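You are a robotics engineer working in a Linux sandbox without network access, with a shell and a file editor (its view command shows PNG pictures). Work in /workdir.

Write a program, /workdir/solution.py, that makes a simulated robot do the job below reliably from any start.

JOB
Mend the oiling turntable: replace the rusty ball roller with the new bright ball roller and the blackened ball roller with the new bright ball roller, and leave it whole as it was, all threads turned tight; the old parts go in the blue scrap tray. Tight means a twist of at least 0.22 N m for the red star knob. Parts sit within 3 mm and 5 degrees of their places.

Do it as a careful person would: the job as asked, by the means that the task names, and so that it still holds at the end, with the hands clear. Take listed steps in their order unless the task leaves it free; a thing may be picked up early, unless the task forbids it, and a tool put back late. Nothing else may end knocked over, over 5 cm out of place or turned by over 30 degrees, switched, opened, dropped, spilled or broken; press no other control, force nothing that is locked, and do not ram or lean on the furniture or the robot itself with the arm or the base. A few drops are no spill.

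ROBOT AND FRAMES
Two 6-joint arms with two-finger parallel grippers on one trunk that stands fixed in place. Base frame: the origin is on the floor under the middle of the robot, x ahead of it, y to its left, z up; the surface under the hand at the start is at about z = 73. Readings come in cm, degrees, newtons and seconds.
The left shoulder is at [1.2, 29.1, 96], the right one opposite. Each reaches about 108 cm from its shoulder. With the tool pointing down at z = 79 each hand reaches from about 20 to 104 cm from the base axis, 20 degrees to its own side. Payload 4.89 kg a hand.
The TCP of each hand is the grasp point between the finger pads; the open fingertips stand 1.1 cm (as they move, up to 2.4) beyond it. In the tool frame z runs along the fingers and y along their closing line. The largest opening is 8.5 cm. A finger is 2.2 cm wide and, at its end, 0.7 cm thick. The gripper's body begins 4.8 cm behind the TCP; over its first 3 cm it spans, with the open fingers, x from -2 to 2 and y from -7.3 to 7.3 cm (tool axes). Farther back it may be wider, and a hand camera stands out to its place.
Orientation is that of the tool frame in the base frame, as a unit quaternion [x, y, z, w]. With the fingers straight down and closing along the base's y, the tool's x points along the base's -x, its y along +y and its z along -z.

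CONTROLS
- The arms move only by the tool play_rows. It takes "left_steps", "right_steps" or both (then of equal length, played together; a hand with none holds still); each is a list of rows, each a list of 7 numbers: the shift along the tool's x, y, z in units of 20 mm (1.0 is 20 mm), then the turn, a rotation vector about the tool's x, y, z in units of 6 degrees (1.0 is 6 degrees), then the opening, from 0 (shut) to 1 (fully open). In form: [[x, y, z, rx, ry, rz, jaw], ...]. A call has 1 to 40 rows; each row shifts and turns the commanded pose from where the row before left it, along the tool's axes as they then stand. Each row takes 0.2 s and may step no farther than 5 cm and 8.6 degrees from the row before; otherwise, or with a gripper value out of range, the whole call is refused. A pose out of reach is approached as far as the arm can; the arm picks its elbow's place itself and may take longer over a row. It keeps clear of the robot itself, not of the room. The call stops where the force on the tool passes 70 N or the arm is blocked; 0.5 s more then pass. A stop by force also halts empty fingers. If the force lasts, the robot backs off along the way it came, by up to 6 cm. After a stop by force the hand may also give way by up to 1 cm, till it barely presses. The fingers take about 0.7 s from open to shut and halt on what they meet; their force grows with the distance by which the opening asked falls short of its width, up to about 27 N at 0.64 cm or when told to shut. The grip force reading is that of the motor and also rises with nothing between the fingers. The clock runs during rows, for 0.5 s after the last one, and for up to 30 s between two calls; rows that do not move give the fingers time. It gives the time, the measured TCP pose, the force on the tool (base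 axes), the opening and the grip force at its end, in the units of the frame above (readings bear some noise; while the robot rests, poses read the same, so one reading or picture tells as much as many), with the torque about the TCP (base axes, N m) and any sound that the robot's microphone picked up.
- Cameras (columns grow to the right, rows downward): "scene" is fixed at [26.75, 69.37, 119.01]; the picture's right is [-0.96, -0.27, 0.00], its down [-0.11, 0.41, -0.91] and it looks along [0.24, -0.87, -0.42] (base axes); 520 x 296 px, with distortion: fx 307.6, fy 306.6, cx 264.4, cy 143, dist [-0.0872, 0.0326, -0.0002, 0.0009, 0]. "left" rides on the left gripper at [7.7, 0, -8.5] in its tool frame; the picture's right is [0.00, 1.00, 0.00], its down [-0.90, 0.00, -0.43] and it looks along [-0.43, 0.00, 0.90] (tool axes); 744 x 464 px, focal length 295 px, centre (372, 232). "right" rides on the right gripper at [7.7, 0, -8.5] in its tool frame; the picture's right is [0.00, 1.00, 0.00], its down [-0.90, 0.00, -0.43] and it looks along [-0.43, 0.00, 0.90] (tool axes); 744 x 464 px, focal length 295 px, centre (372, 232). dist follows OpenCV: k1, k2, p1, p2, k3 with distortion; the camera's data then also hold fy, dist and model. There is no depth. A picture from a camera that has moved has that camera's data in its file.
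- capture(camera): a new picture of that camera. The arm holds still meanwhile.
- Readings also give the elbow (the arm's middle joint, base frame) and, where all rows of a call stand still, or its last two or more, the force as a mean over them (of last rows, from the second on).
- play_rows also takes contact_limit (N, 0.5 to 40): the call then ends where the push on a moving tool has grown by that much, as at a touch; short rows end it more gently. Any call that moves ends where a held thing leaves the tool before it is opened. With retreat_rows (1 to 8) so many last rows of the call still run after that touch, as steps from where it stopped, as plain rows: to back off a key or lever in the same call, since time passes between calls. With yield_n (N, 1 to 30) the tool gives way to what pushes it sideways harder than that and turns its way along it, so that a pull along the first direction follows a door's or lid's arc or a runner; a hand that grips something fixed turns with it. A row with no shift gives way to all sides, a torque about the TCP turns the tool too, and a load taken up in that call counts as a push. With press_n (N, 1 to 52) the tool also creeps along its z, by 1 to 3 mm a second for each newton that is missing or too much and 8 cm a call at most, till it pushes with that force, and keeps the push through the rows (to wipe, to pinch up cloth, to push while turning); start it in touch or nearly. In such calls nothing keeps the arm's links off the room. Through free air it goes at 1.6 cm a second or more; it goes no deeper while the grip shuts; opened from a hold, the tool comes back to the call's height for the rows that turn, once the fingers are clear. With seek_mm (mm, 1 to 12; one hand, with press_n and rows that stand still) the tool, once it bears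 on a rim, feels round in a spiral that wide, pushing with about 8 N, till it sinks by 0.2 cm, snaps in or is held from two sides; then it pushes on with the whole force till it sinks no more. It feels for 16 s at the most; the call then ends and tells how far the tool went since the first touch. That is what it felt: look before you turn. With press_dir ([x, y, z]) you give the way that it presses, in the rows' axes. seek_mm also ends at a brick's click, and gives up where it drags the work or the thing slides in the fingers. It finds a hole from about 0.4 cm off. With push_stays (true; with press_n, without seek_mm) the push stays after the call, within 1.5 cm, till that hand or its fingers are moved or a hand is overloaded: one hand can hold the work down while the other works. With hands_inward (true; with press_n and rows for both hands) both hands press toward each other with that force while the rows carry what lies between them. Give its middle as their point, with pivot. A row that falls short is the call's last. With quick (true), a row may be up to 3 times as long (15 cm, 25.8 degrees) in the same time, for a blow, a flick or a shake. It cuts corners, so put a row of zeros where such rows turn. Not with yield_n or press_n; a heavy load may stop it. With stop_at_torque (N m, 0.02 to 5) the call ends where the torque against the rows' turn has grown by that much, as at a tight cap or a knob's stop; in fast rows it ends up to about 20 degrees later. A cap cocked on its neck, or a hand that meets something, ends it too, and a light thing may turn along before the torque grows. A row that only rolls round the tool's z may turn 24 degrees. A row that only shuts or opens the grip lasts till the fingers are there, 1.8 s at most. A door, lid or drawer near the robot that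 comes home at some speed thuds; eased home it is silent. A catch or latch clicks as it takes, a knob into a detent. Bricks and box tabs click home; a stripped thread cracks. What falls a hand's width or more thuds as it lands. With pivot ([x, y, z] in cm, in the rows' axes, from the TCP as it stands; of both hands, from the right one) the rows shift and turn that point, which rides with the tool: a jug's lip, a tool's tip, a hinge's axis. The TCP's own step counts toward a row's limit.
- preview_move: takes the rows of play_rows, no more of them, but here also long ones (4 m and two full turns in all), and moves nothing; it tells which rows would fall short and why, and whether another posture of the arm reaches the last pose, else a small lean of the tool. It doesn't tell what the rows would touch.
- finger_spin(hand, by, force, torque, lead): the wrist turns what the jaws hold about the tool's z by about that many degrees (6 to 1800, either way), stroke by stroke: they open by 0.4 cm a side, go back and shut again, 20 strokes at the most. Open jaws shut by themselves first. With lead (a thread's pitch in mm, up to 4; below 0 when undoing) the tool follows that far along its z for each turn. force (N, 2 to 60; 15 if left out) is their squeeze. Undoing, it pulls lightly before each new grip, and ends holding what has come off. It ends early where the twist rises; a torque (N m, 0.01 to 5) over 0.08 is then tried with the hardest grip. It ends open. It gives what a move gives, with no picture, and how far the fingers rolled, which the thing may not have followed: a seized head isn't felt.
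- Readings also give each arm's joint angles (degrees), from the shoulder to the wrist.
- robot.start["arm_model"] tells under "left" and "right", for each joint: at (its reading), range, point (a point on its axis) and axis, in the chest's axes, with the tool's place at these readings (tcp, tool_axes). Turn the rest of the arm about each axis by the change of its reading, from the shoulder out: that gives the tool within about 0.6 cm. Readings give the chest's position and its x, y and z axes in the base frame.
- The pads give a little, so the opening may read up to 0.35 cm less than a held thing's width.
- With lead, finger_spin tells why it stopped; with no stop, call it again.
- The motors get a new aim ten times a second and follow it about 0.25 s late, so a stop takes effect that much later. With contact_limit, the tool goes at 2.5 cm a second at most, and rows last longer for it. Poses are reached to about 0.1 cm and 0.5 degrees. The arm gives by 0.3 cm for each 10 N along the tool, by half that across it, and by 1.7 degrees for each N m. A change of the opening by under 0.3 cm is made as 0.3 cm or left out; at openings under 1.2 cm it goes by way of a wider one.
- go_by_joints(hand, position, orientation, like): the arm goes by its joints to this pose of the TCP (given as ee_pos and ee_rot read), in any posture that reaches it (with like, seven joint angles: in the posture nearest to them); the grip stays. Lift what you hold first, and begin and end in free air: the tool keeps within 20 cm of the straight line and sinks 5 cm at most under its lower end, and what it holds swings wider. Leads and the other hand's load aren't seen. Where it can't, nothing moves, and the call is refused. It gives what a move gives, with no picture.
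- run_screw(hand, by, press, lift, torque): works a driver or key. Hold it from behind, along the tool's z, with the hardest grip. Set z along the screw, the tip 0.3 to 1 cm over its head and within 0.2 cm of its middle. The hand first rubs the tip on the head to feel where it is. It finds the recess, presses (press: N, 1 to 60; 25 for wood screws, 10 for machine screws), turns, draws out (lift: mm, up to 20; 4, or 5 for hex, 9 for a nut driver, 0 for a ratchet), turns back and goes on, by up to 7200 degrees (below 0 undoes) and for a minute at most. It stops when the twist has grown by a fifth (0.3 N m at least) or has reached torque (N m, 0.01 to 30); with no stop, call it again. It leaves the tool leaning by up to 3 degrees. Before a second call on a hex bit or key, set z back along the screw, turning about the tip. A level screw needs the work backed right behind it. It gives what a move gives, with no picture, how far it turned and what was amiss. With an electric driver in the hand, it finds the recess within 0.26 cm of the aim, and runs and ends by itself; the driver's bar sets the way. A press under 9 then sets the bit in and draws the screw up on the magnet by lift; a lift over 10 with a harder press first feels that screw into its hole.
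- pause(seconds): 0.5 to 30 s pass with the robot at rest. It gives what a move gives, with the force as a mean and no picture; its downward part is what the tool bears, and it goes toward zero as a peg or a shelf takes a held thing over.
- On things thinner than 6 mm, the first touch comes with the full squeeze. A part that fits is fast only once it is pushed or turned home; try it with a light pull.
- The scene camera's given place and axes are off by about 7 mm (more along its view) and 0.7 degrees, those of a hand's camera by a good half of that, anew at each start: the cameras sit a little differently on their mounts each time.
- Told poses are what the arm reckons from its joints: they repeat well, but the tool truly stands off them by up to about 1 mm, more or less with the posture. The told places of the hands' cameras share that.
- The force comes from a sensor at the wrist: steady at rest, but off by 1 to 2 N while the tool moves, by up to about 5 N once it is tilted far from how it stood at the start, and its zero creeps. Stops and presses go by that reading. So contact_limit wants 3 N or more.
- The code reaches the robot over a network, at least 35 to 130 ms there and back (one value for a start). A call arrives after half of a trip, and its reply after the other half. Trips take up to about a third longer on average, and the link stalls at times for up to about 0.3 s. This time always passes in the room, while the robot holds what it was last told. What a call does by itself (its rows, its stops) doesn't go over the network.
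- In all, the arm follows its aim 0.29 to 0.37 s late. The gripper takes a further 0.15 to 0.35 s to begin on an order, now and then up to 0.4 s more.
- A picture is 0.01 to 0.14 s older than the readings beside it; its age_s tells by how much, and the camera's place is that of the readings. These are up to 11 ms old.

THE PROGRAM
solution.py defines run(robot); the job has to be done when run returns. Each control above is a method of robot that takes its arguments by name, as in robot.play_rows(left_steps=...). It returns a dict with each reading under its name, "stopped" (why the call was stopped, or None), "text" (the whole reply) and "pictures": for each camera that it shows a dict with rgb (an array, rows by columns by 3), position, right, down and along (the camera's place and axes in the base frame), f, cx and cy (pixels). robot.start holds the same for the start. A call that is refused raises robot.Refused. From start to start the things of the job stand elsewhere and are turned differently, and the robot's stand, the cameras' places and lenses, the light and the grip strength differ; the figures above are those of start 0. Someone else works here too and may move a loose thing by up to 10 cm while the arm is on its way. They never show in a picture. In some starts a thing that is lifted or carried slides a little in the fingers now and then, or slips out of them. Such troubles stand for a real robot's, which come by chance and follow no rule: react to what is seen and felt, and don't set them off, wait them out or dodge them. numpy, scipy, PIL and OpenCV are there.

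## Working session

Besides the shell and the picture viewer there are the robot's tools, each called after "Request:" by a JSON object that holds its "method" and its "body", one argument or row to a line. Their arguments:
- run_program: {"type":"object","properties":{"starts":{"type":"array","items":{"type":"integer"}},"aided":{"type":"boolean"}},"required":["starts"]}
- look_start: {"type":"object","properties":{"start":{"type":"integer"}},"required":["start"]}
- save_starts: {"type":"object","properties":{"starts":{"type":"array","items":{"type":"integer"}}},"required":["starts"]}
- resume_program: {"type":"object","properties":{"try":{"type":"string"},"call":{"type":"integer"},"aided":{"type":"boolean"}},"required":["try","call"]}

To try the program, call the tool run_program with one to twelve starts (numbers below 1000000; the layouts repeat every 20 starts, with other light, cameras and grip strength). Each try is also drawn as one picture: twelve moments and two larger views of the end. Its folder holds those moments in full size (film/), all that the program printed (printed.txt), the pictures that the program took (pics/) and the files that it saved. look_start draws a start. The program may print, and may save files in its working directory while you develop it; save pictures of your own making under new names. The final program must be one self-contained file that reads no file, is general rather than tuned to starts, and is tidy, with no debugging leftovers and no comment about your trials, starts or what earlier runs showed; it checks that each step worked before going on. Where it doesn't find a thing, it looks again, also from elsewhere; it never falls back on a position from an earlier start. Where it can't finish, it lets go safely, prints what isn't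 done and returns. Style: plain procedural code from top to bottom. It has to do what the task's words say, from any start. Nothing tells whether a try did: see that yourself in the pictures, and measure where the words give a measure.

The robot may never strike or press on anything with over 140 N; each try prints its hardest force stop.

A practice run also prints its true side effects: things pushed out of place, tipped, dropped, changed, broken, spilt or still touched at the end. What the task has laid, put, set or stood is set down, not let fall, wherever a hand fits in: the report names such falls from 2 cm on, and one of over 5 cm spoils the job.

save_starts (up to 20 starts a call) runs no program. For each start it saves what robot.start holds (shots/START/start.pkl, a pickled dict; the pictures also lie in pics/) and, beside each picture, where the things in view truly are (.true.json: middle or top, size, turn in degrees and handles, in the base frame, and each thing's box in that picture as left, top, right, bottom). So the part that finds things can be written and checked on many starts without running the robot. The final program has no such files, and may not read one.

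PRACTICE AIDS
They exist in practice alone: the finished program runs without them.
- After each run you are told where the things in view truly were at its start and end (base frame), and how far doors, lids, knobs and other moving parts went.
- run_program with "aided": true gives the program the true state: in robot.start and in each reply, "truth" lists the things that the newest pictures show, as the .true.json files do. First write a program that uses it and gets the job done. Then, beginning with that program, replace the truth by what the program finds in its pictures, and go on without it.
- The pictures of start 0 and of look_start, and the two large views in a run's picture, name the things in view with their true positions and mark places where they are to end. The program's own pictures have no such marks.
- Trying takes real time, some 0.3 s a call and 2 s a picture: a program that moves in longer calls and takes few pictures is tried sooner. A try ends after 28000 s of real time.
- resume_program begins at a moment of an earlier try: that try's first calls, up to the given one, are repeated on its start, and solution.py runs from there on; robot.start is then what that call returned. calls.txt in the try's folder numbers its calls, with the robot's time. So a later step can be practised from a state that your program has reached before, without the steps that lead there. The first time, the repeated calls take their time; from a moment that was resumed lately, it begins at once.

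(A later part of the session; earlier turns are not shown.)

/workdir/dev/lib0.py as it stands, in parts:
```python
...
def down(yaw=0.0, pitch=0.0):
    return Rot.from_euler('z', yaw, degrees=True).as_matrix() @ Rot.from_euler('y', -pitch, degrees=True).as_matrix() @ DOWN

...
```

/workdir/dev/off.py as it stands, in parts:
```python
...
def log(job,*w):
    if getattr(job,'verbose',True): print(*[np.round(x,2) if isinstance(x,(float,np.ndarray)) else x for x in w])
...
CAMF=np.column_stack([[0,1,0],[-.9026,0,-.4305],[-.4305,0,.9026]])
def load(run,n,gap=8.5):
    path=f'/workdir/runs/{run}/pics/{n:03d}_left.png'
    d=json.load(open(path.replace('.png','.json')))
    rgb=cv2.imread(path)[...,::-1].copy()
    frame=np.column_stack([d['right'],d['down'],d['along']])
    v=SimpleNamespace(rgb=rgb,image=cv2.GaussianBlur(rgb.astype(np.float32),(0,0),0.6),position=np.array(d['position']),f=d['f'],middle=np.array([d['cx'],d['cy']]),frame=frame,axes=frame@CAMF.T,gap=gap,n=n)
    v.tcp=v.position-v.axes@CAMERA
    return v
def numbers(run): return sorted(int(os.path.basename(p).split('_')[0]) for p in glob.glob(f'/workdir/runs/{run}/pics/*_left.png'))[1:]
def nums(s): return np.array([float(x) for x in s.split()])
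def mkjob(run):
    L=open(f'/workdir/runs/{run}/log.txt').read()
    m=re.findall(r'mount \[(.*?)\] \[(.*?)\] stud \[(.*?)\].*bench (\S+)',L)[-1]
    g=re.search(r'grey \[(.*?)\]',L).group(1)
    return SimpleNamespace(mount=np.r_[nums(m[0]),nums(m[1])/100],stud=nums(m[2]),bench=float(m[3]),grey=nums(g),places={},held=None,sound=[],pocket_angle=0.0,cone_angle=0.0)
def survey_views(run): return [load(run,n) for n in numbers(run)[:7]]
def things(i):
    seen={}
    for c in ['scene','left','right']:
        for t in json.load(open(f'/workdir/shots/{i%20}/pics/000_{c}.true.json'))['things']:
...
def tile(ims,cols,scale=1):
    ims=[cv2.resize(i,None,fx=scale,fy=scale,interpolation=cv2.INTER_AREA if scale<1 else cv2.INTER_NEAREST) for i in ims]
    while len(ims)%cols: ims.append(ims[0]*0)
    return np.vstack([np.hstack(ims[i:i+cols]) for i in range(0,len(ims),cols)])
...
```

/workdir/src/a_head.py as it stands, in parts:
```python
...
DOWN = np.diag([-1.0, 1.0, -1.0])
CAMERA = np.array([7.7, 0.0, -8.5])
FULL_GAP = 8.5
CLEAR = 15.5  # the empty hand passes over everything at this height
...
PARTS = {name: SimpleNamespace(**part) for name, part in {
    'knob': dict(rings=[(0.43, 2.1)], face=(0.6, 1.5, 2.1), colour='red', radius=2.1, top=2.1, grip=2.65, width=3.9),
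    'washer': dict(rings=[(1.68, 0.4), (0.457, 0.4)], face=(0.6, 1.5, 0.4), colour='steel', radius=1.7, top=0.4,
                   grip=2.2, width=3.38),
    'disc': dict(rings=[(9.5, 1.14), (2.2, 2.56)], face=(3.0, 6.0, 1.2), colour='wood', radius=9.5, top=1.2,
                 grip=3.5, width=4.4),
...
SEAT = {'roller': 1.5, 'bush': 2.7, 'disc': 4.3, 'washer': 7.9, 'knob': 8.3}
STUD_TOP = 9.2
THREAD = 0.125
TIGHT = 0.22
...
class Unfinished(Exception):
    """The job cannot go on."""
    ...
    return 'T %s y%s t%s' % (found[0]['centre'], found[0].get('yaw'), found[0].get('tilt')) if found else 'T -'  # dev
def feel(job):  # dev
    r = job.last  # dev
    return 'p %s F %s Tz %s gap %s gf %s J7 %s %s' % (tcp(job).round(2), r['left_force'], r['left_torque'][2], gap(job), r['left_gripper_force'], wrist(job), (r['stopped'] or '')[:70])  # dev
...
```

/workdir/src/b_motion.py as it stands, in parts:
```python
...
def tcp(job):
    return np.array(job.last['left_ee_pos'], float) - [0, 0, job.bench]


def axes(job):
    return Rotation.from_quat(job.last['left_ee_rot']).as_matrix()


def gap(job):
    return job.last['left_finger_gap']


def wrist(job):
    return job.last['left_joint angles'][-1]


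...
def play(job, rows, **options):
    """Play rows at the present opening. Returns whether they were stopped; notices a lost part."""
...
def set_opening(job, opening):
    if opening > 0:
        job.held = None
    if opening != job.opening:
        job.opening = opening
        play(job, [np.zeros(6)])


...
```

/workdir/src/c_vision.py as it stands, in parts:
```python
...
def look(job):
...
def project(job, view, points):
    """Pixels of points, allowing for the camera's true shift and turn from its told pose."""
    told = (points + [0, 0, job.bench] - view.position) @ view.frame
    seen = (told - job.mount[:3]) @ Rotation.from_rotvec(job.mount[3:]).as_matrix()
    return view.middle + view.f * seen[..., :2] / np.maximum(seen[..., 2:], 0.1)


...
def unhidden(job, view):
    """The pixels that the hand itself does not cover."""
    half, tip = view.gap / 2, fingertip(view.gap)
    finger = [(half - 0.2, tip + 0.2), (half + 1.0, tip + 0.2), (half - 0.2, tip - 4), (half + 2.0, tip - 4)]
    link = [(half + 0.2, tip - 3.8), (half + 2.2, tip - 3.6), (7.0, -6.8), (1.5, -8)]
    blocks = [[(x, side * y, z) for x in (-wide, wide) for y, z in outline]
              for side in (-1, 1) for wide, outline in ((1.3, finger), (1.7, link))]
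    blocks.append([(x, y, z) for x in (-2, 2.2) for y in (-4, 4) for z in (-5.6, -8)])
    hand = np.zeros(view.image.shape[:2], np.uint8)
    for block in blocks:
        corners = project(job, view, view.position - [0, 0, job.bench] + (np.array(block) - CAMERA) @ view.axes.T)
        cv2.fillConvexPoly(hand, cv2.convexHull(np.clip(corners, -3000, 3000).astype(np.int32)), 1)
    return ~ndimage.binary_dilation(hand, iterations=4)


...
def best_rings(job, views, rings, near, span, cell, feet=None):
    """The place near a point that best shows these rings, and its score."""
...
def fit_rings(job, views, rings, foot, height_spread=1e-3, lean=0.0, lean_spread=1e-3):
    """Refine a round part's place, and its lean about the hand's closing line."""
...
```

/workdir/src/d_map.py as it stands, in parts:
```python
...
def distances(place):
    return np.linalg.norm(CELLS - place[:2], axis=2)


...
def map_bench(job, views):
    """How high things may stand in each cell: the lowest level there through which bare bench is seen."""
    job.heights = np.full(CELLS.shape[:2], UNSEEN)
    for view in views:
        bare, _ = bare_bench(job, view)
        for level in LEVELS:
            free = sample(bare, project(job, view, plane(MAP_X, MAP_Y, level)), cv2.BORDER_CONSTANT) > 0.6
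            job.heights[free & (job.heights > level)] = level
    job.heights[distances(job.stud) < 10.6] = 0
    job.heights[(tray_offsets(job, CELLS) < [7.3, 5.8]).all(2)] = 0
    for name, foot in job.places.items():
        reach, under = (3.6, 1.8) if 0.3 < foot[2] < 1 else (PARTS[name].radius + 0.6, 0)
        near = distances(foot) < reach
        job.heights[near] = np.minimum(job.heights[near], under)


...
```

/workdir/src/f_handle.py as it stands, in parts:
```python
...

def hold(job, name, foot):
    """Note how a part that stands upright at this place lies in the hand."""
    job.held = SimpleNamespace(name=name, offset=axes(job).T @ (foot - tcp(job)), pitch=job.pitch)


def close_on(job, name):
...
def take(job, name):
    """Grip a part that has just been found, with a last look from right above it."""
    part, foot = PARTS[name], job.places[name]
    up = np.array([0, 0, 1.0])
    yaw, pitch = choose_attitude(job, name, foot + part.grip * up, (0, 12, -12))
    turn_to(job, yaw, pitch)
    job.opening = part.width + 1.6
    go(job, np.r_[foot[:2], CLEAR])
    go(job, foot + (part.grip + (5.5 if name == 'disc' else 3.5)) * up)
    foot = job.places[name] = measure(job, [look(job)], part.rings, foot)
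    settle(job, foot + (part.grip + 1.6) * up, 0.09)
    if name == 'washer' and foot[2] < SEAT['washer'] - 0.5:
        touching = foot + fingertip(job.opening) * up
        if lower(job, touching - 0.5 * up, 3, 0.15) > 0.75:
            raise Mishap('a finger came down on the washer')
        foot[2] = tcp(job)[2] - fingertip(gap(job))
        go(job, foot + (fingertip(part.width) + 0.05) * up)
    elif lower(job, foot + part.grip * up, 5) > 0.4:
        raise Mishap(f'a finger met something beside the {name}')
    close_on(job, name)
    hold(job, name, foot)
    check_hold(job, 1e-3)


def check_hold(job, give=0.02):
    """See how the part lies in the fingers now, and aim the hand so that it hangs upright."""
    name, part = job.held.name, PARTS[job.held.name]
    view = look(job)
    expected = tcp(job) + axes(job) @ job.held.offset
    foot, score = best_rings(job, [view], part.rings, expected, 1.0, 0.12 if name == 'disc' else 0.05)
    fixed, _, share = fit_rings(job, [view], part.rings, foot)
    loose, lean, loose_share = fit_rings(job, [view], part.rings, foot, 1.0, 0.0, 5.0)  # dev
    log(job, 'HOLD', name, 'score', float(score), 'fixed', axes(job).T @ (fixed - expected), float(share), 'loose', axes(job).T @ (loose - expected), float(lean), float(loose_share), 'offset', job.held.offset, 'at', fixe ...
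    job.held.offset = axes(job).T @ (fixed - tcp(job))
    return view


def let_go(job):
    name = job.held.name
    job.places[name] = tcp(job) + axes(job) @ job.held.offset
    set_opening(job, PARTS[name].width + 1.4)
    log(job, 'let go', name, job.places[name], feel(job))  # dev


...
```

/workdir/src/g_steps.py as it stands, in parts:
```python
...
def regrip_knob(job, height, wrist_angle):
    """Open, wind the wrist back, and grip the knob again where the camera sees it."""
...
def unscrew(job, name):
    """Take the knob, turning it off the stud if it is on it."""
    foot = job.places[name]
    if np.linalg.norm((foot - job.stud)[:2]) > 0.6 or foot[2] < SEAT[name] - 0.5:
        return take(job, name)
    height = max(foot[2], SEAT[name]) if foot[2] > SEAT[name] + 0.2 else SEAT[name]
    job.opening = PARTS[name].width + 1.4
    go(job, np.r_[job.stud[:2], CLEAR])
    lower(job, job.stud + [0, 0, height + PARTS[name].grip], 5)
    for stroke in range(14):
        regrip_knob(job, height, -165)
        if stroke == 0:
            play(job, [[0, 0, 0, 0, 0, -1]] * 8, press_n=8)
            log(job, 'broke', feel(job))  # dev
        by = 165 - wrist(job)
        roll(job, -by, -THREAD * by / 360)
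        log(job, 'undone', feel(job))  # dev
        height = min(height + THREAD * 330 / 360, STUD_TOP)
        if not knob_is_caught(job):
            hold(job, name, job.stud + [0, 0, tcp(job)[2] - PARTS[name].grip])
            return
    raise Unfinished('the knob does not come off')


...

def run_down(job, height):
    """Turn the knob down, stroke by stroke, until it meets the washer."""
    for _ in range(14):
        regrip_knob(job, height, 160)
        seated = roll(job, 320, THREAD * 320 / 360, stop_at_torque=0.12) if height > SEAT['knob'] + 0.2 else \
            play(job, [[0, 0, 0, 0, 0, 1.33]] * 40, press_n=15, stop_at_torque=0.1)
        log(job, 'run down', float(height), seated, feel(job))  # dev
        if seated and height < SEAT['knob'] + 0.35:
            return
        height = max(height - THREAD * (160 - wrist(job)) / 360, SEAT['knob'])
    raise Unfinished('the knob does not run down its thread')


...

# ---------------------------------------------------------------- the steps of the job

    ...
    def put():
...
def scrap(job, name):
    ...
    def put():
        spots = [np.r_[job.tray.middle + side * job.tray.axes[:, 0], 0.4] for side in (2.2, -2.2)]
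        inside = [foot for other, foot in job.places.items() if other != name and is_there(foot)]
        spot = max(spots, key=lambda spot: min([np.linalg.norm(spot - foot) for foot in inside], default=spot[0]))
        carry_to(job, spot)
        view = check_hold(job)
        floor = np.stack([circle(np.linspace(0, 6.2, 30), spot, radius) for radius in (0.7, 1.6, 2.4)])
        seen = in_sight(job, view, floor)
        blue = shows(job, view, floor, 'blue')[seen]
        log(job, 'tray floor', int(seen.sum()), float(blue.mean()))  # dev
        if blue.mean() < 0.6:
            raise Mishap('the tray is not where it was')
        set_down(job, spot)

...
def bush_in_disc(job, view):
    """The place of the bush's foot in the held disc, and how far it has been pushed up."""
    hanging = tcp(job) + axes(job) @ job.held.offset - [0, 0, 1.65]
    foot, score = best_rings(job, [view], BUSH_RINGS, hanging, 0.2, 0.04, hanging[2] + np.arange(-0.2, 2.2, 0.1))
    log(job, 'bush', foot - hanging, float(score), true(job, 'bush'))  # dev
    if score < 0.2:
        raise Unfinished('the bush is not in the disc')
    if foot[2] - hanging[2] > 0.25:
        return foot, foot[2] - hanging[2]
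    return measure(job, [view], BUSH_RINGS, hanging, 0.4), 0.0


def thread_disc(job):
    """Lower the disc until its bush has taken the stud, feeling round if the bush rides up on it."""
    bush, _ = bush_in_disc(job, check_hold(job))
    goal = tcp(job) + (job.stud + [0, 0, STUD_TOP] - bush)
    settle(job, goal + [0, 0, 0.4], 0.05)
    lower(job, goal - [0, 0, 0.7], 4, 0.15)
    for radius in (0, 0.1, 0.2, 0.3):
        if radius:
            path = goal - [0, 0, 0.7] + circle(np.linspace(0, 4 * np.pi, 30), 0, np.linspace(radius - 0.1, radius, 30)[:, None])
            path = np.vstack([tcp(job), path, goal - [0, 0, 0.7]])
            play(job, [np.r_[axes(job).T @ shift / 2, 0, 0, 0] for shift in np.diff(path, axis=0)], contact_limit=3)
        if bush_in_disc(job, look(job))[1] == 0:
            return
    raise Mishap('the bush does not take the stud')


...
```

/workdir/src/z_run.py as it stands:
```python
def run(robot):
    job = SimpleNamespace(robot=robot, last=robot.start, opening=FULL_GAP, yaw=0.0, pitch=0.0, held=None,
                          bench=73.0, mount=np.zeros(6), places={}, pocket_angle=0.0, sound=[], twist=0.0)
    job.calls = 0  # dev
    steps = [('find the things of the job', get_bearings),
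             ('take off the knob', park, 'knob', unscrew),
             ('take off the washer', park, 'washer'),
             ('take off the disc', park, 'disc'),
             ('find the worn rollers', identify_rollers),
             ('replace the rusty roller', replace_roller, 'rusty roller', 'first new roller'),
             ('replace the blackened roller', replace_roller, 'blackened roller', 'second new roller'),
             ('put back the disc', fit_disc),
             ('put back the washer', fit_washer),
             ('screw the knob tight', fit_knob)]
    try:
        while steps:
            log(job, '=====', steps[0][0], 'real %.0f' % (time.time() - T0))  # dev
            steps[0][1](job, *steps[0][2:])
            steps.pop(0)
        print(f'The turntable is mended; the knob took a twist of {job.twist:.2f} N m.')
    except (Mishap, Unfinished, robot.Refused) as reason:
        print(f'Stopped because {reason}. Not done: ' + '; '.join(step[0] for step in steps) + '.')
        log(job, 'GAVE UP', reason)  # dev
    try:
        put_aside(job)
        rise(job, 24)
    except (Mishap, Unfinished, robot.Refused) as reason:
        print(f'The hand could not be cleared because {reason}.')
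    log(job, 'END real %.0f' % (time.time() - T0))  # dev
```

View /workdir/dev/a.png

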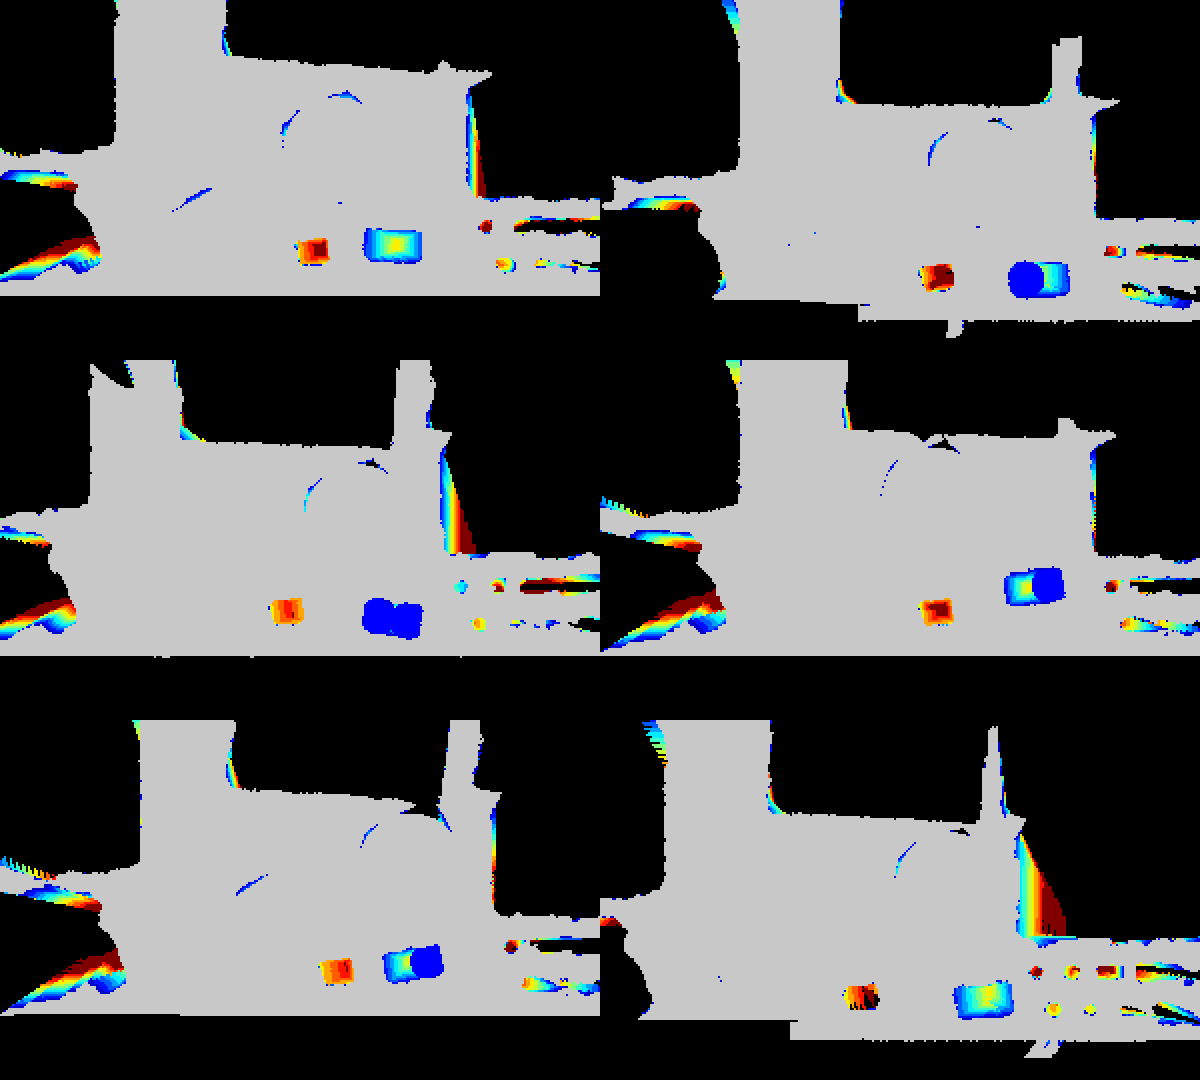

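```bash
cd /workdir; cat > dev/t_hold.py <<'E'
exec(open('/workdir/dev/off.py').read())
for run in sys.argv[1:]:
    job=mkjob(run); prev={}
    for l in open(f'/workdir/runs/{run}/log.txt'):
        m=re.search(r'#(\d+) HOLD (.*?) score.*fixed \[(.*?)\].*offset \[(.*?)\] at \[(.*?)\]',l)
        if not m: continue
        n,name=int(m[1]),m[2]; v=load(run,n,PARTS[name].width); off=nums(m[4]); at=nums(m[5])
        t=v.tcp-[0,0,job.bench]
        z=off[2]
        # in tool frame at the logged offset height
        guess=t+v.axes@(off+nums(m[3]))
        foot,_,share=fit_rings(job,[v],PARTS[name].rings,guess)
        o=v.axes.T@(foot-t)
        print(run[-7:],n,name[:12].ljust(12),'logged',(off+nums(m[3])).round(2),'image-only',o.round(3), 'share %.2f'%share)
E
python3 dev/t_hold.py 014_start0 014_start25
```

```text
Traceback (most recent call last):
  File "/workdir/dev/t_hold.py", line 7, in <module>
    n,name=int(m[1]),m[2]; v=load(run,n,PARTS[name].width); off=nums(m[4]); at=nums(m[5])
                             ~~~~^^^^^^^^^^^^^^^^^^^^^^^^^
  File "<string>", line 11, in load
FileNotFoundError: [Errno 2] No such file or directory: '/workdir/runs/014_start0/pics/108_left.json'
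```

```bash
cd /workdir; ls runs/014_start0/pics | tr '\n' ' ' | cut -c1-1500; du -sh runs; df -h . | tail -1
```

```text
000_left.json 000_left.png 000_right.json 000_right.png 000_scene.json 000_scene.png 004_left.json 004_left.png 006_left.json 006_left.png 008_left.json 008_left.png 011_left.json 011_left.png 013_left.json 013_left.png 018_left.json 018_left.png 021_left.json 021_left.png 025_left.json 025_left.png 027_left.json 027_left.png 031_left.json 031_left.png 033_left.json 033_left.png 036_left.json 036_left.png 039_left.json 039_left.png 042_left.json 042_left.png 044_left.json 044_left.png 057_left.json 057_left.png 059_left.json 059_left.png 065_left.json 065_left.png 075_left.json 075_left.png 085_left.json 085_left.png 094_left.json 094_left.png 102_left.json 102_left.png 111_left.json 111_left.png 120_left.json 120_left.png 134_left.json 134_left.png 141_left.json 141_left.png 143_left.json 143_left.png 145_left.json 145_left.png 147_left.json 147_left.png 151_left.json 151_left.png 156_left.json 156_left.png 162_left.json 162_left.png 169_left.json 169_left.png 171_left.json 171_left.png 174_left.json 174_left.png 176_left.json 176_left.png 180_left.json 180_left.png 186_left.json 186_left.png 189_left.json 189_left.png 196_left.json 196_left.png 198_left.json 198_left.png 200_left.json 200_left.png 202_left.json 202_left.png 204_left.json 204_left.png 207_left.json 207_left.png 209_left.json 209_left.png 211_left.json 211_left.png 215_left.json 215_left.png 219_left.json 219_left.png 226_left.json 226_left.png 234_left.json 234_left.png 236_left.json 236_left.png 238_left.js
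706M	runs
/dev/vda        252G  2.2G   80G   3% /
```

```bash
cd /workdir; python3 - <<'E'
s=open('dev/off.py').read()
s=s.replace("""def load(run,n,gap=8.5):
    path=f'/workdir/runs/{run}/pics/{n:03d}_left.png'""","""def files(run): return sorted(glob.glob(f'/workdir/runs/{run}/pics/*_left.png'),key=lambda p:int(os.path.basename(p).split('_')[0]))[1:]
def numbers(run): return [int(l.split()[0]) for l in open(f'/workdir/runs/{run}/calls.txt') if 'capture' in l]
def pic(run,n): return files(run)[numbers(run).index(n)]
def load(run,n,gap=8.5):
    path=pic(run,n)""")
s=s.replace("""def numbers(run): return sorted(int(os.path.basename(p).split('_')[0]) for p in glob.glob(f'/workdir/runs/{run}/pics/*_left.png'))[1:]\n""","")
open('dev/off.py','w').write(s)
E
python3 -c "
exec(open('dev/off.py').read())
print(len(files('014_start0')),len(numbers('014_start0')))"; python3 dev/t_hold.py 014_start0 014_start25
```

```text
114 114
_start0 108 knob         logged [ 0.03 -0.06  2.65] image-only [-0.006 -0.012  2.65 ] share 0.80
_start0 128 washer       logged [-0.08 -0.01  2.17] image-only [-0.168  0.021  2.17 ] share 0.69
_start0 134 washer       logged [-0.05 -0.05  2.17] image-only [-0.117 -0.004  2.17 ] share 0.62
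_start0 155 disc         logged [-0.07 -0.01  3.48] image-only [-0.063  0.005  3.48 ] share 0.35
_start0 158 disc         logged [-0.09 -0.03  3.48] image-only [-0.073  0.018  3.48 ] share 0.37
_start0 186 rusty roller logged [-0.02  0.    3.72] image-only [-0.099 -0.001  3.72 ] share 0.90
_start0 192 rusty roller logged [-0.08 -0.09  3.72] image-only [-0.088 -0.007  3.72 ] share 0.90
_start0 218 first new ro logged [-0.01 -0.08  3.73] image-only [-0.034 -0.003  3.73 ] share 0.72
_start0 224 first new ro logged [-0.   -0.05  3.73] image-only [-0.025  0.008  3.73 ] share 0.85
_start0 250 blackened ro logged [ 0.08 -0.05  3.82] image-only [ 0.03  -0.006  3.821] share 0.80
_start0 256 blackened ro logged [ 0.02 -0.06  3.82] image-only [0.02  0.001 3.82 ] share 0.93
_start0 281 second new r logged [-0.05 -0.03  3.75] image-only [-0.078  0.011  3.75 ] share 0.71
_start0 287 second new r logged [-0.05 -0.04  3.75] image-only [-0.077  0.009  3.75 ] share 0.85
_start0 311 disc         logged [ 0.09 -0.03  3.48] image-only [ 0.057 -0.024  3.48 ] share 0.29
_start0 315 disc         logged [ 0.08 -0.03  3.48] image-only [ 0.055 -0.027  3.479] share 0.31
_start0 339 washer       logged [ 0.01 -0.05  2.43] image-only [-0.022 -0.01   2.43 ] share 0.81
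_start0 345 washer       logged [ 0.01 -0.06  2.43] image-only [-0.049 -0.002  2.43 ] share 0.57
_start0 365 knob         logged [ 0.01 -0.03  2.66] image-only [-0.023 -0.     2.66 ] share 0.80
_start0 371 knob         logged [ 0.03 -0.02  2.66] image-only [-0.017  0.006  2.66 ] share 0.93
_start0 374 knob         logged [0.02 0.04 2.66] image-only [-0.024  0.023  2.66 ] share 0.95
start25 108 knob         logged [-0.05  0.04  2.65] image-only [-0.062  0.018  2.65 ] share 0.90
start25 128 washer       logged [-0.06  0.04  2.18] image-only [-0.092  0.036  2.181] share 0.65
start25 135 washer       logged [-0.05  0.05  2.18] image-only [-0.08   0.031  2.18 ] share 0.64
start25 155 disc         logged [0.   0.03 3.51] image-only [ 0.022 -0.011  3.51 ] share 0.34
start25 158 disc         logged [0.04 0.05 3.51] image-only [ 0.02  -0.004  3.51 ] share 0.38
start25 186 rusty roller logged [ 0.   -0.02  3.77] image-only [-0.045  0.008  3.77 ] share 0.93
start25 192 rusty roller logged [ 0.02 -0.05  3.77] image-only [-0.031 -0.002  3.77 ] share 0.88
start25 217 first new ro logged [-0.02 -0.01  3.77] image-only [-0.066  0.025  3.77 ] share 0.61
start25 223 first new ro logged [-0.06  0.02  3.77] image-only [-0.089  0.009  3.77 ] share 0.78
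start25 248 blackened ro logged [-0.01  0.    3.67] image-only [-0.028  0.013  3.67 ] share 0.82
start25 254 blackened ro logged [ 0.01 -0.03  3.67] image-only [-0.022  0.001  3.67 ] share 0.82
start25 279 second new r logged [0.03 0.01 3.69] image-only [0.039 0.008 3.69 ] share 0.72
start25 285 second new r logged [ 0.26 -0.03  3.69] image-only [0.184 0.033 3.69 ] share 0.65
start25 313 disc         logged [-0.06  0.    3.49] image-only [-0.06  -0.008  3.49 ] share 0.29
start25 317 disc         logged [-0.13  0.03  3.49] image-only [-0.074 -0.025  3.489] share 0.32
start25 342 washer       logged [0.1  0.01 2.46] image-only [0.025 0.016 2.459] share 0.78
start25 348 washer       logged [ 0.03 -0.01  2.46] image-only [-0.017 -0.009  2.46 ] share 0.66
start25 369 knob         logged [0.   0.01 2.69] image-only [-0.034  0.018  2.69 ] share 0.88
start25 375 knob         logged [ 0.04 -0.01  2.69] image-only [-0.021  0.004  2.691] share 0.82
start25 378 knob         logged [-0.01  0.05  2.69] image-only [-0.015  0.019  2.69 ] share 1.00
```

```bash
cd /workdir; python3 - <<'E'
import pickle,numpy as np
from scipy.spatial.transform import Rotation
np.set_printoptions(suppress=True,linewidth=200)
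CAMF=np.column_stack([[0,1,0],[-.9026,0,-.4305],[-.4305,0,.9026]])
for i in range(6):
    s=pickle.load(open(f'shots/{i}/start.pkl','rb')); p=s['pictures']['left']
    R=Rotation.from_quat(s['left_ee_rot']).as_matrix(); F=np.column_stack([p['right'],p['down'],p['along']])
    print(s['left_ee_rot'],p['position'],(R.T@(np.array(p['position'])-s['left_ee_pos'])).round(3), (R.T@F).round(4).ravel())
print(p['right'],p['down'],p['along'])
E
```

```text
[-0.001, 1.0, 0.0, 0.0] [ 47.53   9.42 118.23] [ 7.72  -0.035 -8.47 ] [-0.0013 -0.9025 -0.4307  1.     -0.0014 -0.0003 -0.0004 -0.4307  0.9025]
[0.0, 1.0, 0.001, -0.001] [ 47.41   9.98 109.15] [ 7.697 -0.023 -8.455] [-0.0015 -0.9024 -0.4309  1.     -0.0013 -0.0006 -0.     -0.4309  0.9024]
[-0.001, 1.0, 0.0, 0.0] [ 46.32  15.08 112.41] [ 7.68   0.055 -8.46 ] [-0.001  -0.9027 -0.4303  1.     -0.0009 -0.0004 -0.0001 -0.4303  0.9027]
[0.0, 1.0, 0.0, 0.001] [ 55.68  14.76 114.55] [ 7.703 -0.02  -8.485] [ 0.001  -0.9027 -0.4303  1.      0.0017 -0.0013  0.002  -0.4303  0.9027]
[-0.001, 1.0, 0.0, -0.001] [ 48.22   4.09 115.43] [ 7.687  0.035 -8.485] [-0.001  -0.902  -0.4317  1.     -0.0009 -0.0004 -0.     -0.4317  0.902 ]
[0.0, 1.0, 0.0, 0.0] [ 47.17  11.62 112.51] [ 7.67 -0.02 -8.47] [-0.0001 -0.9018 -0.4322  1.      0.0001 -0.0007  0.0006 -0.4322  0.9018]
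[ 0.0001  1.     -0.0006] [0.9018 0.0001 0.4322] [ 0.4322 -0.0007 -0.9018]
```

```bash
cd /workdir; for s in 0 1 22 23 24 25; do grep -B1 -A1 " bush \[" runs/014_start$s/log.txt | sed 's/score.*offset/offset/' | cut -c8-170; done; python3 - <<'E'
exec(open('dev/off.py').read())
ims=[]
for run in ['014_start0','014_start23','014_start25']:
    n=[int(x) for x in re.findall(r'#(\d+) bush \[',open(f'runs/{run}/log.txt').read())][0]
    ims.append(cv2.imread(pic(run,n))[200:464,240:504])
cv2.imwrite('dev/a.png',tile(ims,3,2))
E
```

```text
#315 HOLD disc offset [ 0.08 -0.02  3.48] at [53.82 -9.58 11.78] T [53.8, -9.5, 88.4] y-92.0 t0
#315 bush [ 0.16  0.08 -0.2 ] 0.88 T [53.9, -9.6, 85.7] y-92.0 t0
#315    measure (1.3, 5.2) [53.86 -9.6  10.13] moved [ 0.04 -0.01 -0.  ] score 0.83 share 0.75
#318 bush [ 0.12  0.12 -0.2 ] 0.87 T [53.8, -9.4, 84.1] y-92.0 t0
#318    measure (1.3, 5.2) [53.82 -9.47  8.51] moved [ 0.02  0.02 -0.  ] score 0.83 share 0.75
#323 HOLD disc offset [ 0.03 -0.07  3.48] at [ 49.03 -18.6   11.78] T [49.1, -18.6, 88.4] y-80.0 t0
#323 bush [ 0.12  0.08 -0.2 ] 0.88 T [49.1, -18.6, 85.7] y-80.0 t0
#323    measure (1.3, 5.2) [ 49.05 -18.6   10.13] moved [ 0.02  0.   -0.  ] score 0.83 share 0.68
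#326 bush [ 0.12  0.08 -0.2 ] 0.88 T [49.1, -18.5, 84.1] y-80.0 t0
#326    measure (1.3, 5.2) [ 49.02 -18.52   8.49] moved [ 0.05 -0.01 -0.  ] score 0.85 share 0.66
#317 HOLD disc offset [0.03 0.07 3.53] at [ 52.08 -13.69  11.95] T [52.1, -13.8, 88.5] y-83.0 t0
#317 bush [ 0.16 -0.12 -0.2 ] 0.96 T [52.1, -13.8, 85.9] y-82.0 t0
#317    measure (1.3, 5.2) [ 52.08 -13.78  10.3 ] moved [-0.   -0.09 -0.  ] score 0.94 share 0.61
#322 bush [ 0.16 -0.12 -0.2 ] 0.96 T [52.5, -13.7, 84.1] y-82.0 t0
#322    measure (1.3, 5.2) [ 52.42 -13.72   8.47] moved [-0.02 -0.1  -0.  ] score 0.94 share 0.54
#337 HOLD disc offset [0.02 0.02 3.57] at [55.61 -9.02 11.72] T [55.6, -9.1, 88.3] y-84.0 t0
#337 bush [ 0.   -0.04  0.  ] 0.89 T [55.7, -9.1, 85.7] y-87.0 t0
#337    measure (1.3, 5.2) [55.64 -9.04 10.07] moved [ 0.03 -0.02  0.  ] score 0.86 share 0.7
#340 bush [ 0.   -0.04  0.  ] 0.89 T [55.7, -9.1, 84.1] y-87.0 t0
#340    measure (1.3, 5.2) [55.73 -9.06  8.47] moved [ 0.04 -0.02  0.  ] score 0.86 share 0.64
#335 HOLD disc offset [0.04 0.   3.54] at [ 54.73 -24.47  11.73] T [54.7, -24.5, 88.3] y-82.0 t0
#335 bush [ 0.12  0.   -0.1 ] 0.9 T [54.7, -24.5, 85.7] y-82.0 t0
#335    measure (1.3, 5.2) [ 54.76 -24.49  10.08] moved [ 0.03 -0.01 -0.  ] score 0.89 share 0.61
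#338 bush [ 0.12  0.   -0.2 ] 0.91 T [54.5, -24.4, 84.1] y-82.0 t0
#338    measure (1.3, 5.2) [ 54.5  -24.42   8.46] moved [-0.05  0.04 -0.  ] score 0.89 share 0.65
#317 HOLD disc offset [-0.06 -0.    3.49] at [ 50.95 -12.05  11.96] T [50.9, -12.1, 88.5] y-86.0 t0
#317 bush [ 0.16 -0.08 -0.2 ] 0.94 T [51.0, -12.1, 85.9] y-87.0 t0
#317    measure (1.3, 5.2) [ 50.91 -12.05  10.31] moved [-0.03 -0.   -0.  ] score 0.92 share 0.61
#321 bush [ 0.12  0.   -0.1 ] 0.94 T [50.9, -12.0, 84.1] y-87.0 t0
#321    measure (1.3, 5.2) [ 50.85 -12.     8.48] moved [ 0.02  0.01 -0.  ] score 0.93 share 0.64
```

View /workdir/dev/a.png

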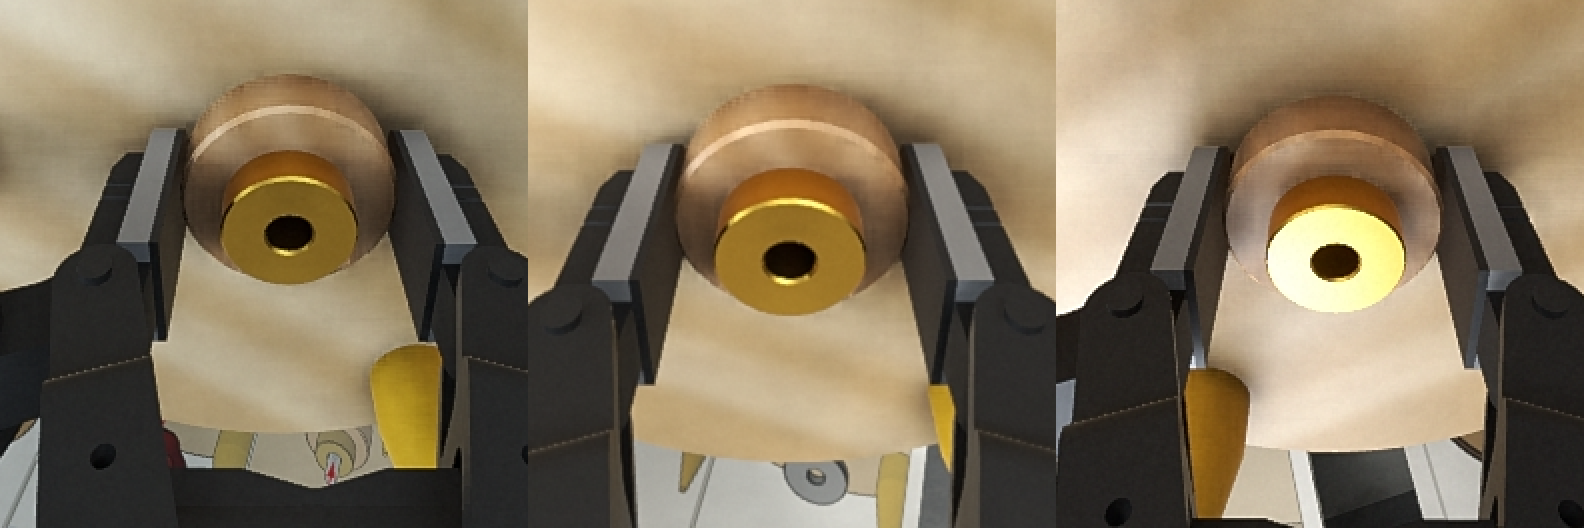

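```bash
cd /workdir; python3 - <<'E'
import re
def sub(f,a,b):
    s=open(f).read(); assert s.count(a)==1,(f,a,s.count(a)); open(f,'w').write(s.replace(a,b))
sub('src/a_head.py',"CAMERA = np.array([7.7, 0.0, -8.5])\n","CAMERA = np.array([7.69, 0.0, -8.47])\nCAMERA_AXES = np.array([[0, -0.9024, -0.4309], [1, 0, 0], [0, -0.4309, 0.9024]])\n")
sub('src/c_vision.py',"""    return SimpleNamespace(
        image=cv2.GaussianBlur(picture['rgb'].astype(np.float32), (0, 0), 0.6),
        position=np.array(picture['position']), f=picture['f'], middle=np.array([picture['cx'], picture['cy']]),
        frame=np.column_stack([picture['right'], picture['down'], picture['along']]), axes=axes(job), gap=gap(job))
""","""    frame = np.column_stack([picture['right'], picture['down'], picture['along']])
    return SimpleNamespace(
        image=cv2.GaussianBlur(picture['rgb'].astype(np.float32), (0, 0), 0.6),
        position=np.array(picture['position']), f=picture['f'], middle=np.array([picture['cx'], picture['cy']]),
        frame=frame, axes=frame @ CAMERA_AXES.T, gap=gap(job))


def in_hand(job, view, offsets):
    \"\"\"Where points that ride with the tool were when this picture was taken.\"\"\"
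    return view.position - [0, 0, job.bench] + (offsets - CAMERA) @ view.axes.T
""")
sub('src/c_vision.py',"project(job, view, view.position - [0, 0, job.bench] + (np.array(block) - CAMERA) @ view.axes.T)","project(job, view, in_hand(job, view, np.array(block)))")
s=open('src/f_handle.py').read()
a=s.index('def check_hold'); b=s.index('def let_go')
s=s[:a]+'''def check_hold(job, just_gripped=False):
    """See how the part lies in the fingers. One that seems to have moved toward the camera's side has slid down."""
    name, part = job.held.name, PARTS[job.held.name]
    view = look(job)
    expected = in_hand(job, view, job.held.offset)
    foot, score = best_rings(job, [view], part.rings, expected, 1.2, 0.12 if name == 'disc' else 0.06)
    foot, _, share = fit_rings(job, [view], part.rings, foot)
    fixed = foot  # dev
    aside = (foot - expected) @ view.axes[:, 0]
    if aside > 0.08 and not just_gripped:
        sight = foot + [0, 0, part.rings[-1][1]] - in_hand(job, view, CAMERA)
        foot = fit_rings(job, [view], part.rings, foot - sight * aside / (sight @ view.axes[:, 0]))[0]
    loose, lean, loose_share = fit_rings(job, [view], part.rings, foot, 1.0, 0.0, 5.0)  # dev
    job.held.offset = job.held.offset + view.axes.T @ (foot - expected)
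    log(job, 'HOLD', name, 'score', float(score), 'fixed', view.axes.T @ (fixed - expected), float(share), 'loose', view.axes.T @ (loose - foot), float(lean), float(loose_share), 'offset', job.held.offset, true_offset(job, view), 'SLID' if aside > 0.08 and not just_gripped else '')  # dev
    return view


'''+s[b:]
s=s.replace("    check_hold(job, 1e-3)","    check_hold(job, just_gripped=True)")
open('src/f_handle.py','w').write(s)
sub('src/a_head.py',"def feel(job):  # dev\n","""def true_offset(job, view):  # dev
    key = {'first new roller': 'bright', 'second new roller': 'bright', 'rusty roller': 'rusty', 'blackened roller': 'blackened'}.get(job.held.name, job.held.name)  # dev
    found = sorted([t for t in getattr(job, 'truth', None) or [] if key in t['name'] and 'centre' in t], key=lambda t: np.linalg.norm(np.array(t['centre']) - view.position))  # dev
    half = {'knob': 1.05, 'washer': 0.2, 'disc': 3.5}.get(key, 1.4)  # dev
    return 'T %s t%s' % ((view.axes.T @ (np.array(found[0]['centre']) - [0, 0, half] - view.position) + CAMERA).round(2), found[0].get('tilt')) if found else 'T -'  # dev
def feel(job):  # dev
""")
s=open('src/g_steps.py').read()
a=s.index('def run_down'); b=s.index('# ---------------------------------------------------------------- the steps')
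s=s[:a]+'''def wind(job, rows, step, twist):
    """Turn the knob clockwise, pushing down so that the base stays put. Returns whether it came to bear this twist."""
    play(job, [[0, 0, 0, 0, 0, step / 6]] * rows, press_n=8, stop_at_torque=twist)
    log(job, 'wind', twist, feel(job))  # dev
    return 'torque' in (job.last['stopped'] or '')


def run_down(job, height):
    """Turn the knob down, stroke by stroke, until it meets the washer."""
    for _ in range(14):
        regrip_knob(job, height, 160)
        if wind(job, 40, 8, 0.11) and height < SEAT['knob'] + 0.35:
            return
        height = max(height - THREAD * (160 - wrist(job)) / 360, SEAT['knob'])
    raise Unfinished('the knob does not run down its thread')


def tighten(job):
    """Twist the seated knob slowly, until a fresh grip meets the full twist almost at once."""
    twist, met = 1.35 * TIGHT, False
    for attempt in range(10):
        regrip_knob(job, SEAT['knob'], 60 + 25 * (attempt % 3))
        play(job, [np.zeros(6)] * 4, press_n=8, push_stays=True)
        before, met_before = wrist(job), met
        met = wind(job, 20, 1.5, twist)
        if met and met_before and before - wrist(job) < 12:
            job.twist = twist
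            break
        if not met and attempt > 1:
            twist = max(twist - 0.02, 1.1 * TIGHT)
    set_opening(job, PARTS['knob'].width + 1.4)
    if job.twist < TIGHT:
        raise Unfinished('the knob does not come tight')


'''+s[b:]
s=s.replace("""            hold(job, name, job.stud + [0, 0, tcp(job)[2] - PARTS[name].grip])
            return
""","""            hold(job, name, job.stud + [0, 0, tcp(job)[2] - PARTS[name].grip])
            return
""")
s=s.replace("""    hanging = tcp(job) + axes(job) @ job.held.offset - [0, 0, 1.65]""","""    hanging = in_hand(job, view, job.held.offset) - [0, 0, 1.65]""")
s=s.replace("""    bush, _ = bush_in_disc(job, check_hold(job))
    goal = tcp(job) + (job.stud + [0, 0, STUD_TOP] - bush)
""","""    view = check_hold(job)
    goal = in_hand(job, view, np.zeros(3)) + job.stud + [0, 0, STUD_TOP] - bush_in_disc(job, view)[0]
""")
open('src/g_steps.py','w').write(s)
sub('src/d_map.py',"    job.heights[distances(job.stud) < 10.6] = 0\n","    job.heights[:np.argmax((job.heights == 0).sum(1) > 120)] = 0.5  # nothing stands before the bench's front edge\n    job.heights[distances(job.stud) < 10.6] = 0\n")
sub('src/f_handle.py',"""    job.held = SimpleNamespace(name=name, offset=axes(job).T @ (foot - tcp(job)), pitch=job.pitch)
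""","""    job.held = SimpleNamespace(name=name, offset=axes(job).T @ (foot - tcp(job)), pitch=job.pitch)
    check_hold(job, just_gripped=True)
""")
sub('src/f_handle.py',"""    hold(job, name, foot)
    check_hold(job, just_gripped=True)
""","""    hold(job, name, foot)
""")
sub('src/z_run.py',"the knob took a twist of {job.twist:.2f} N m.","the knob took a twist of at least {job.twist:.2f} N m.")
s=open('dev/off.py').read().replace("CAMF=np.column_stack([[0,1,0],[-.9026,0,-.4305],[-.4305,0,.9026]])","CAMF=CAMERA_AXES")
open('dev/off.py','w').write(s)
E
bash dev/build.sh
```

```text
1187 solution.py
```

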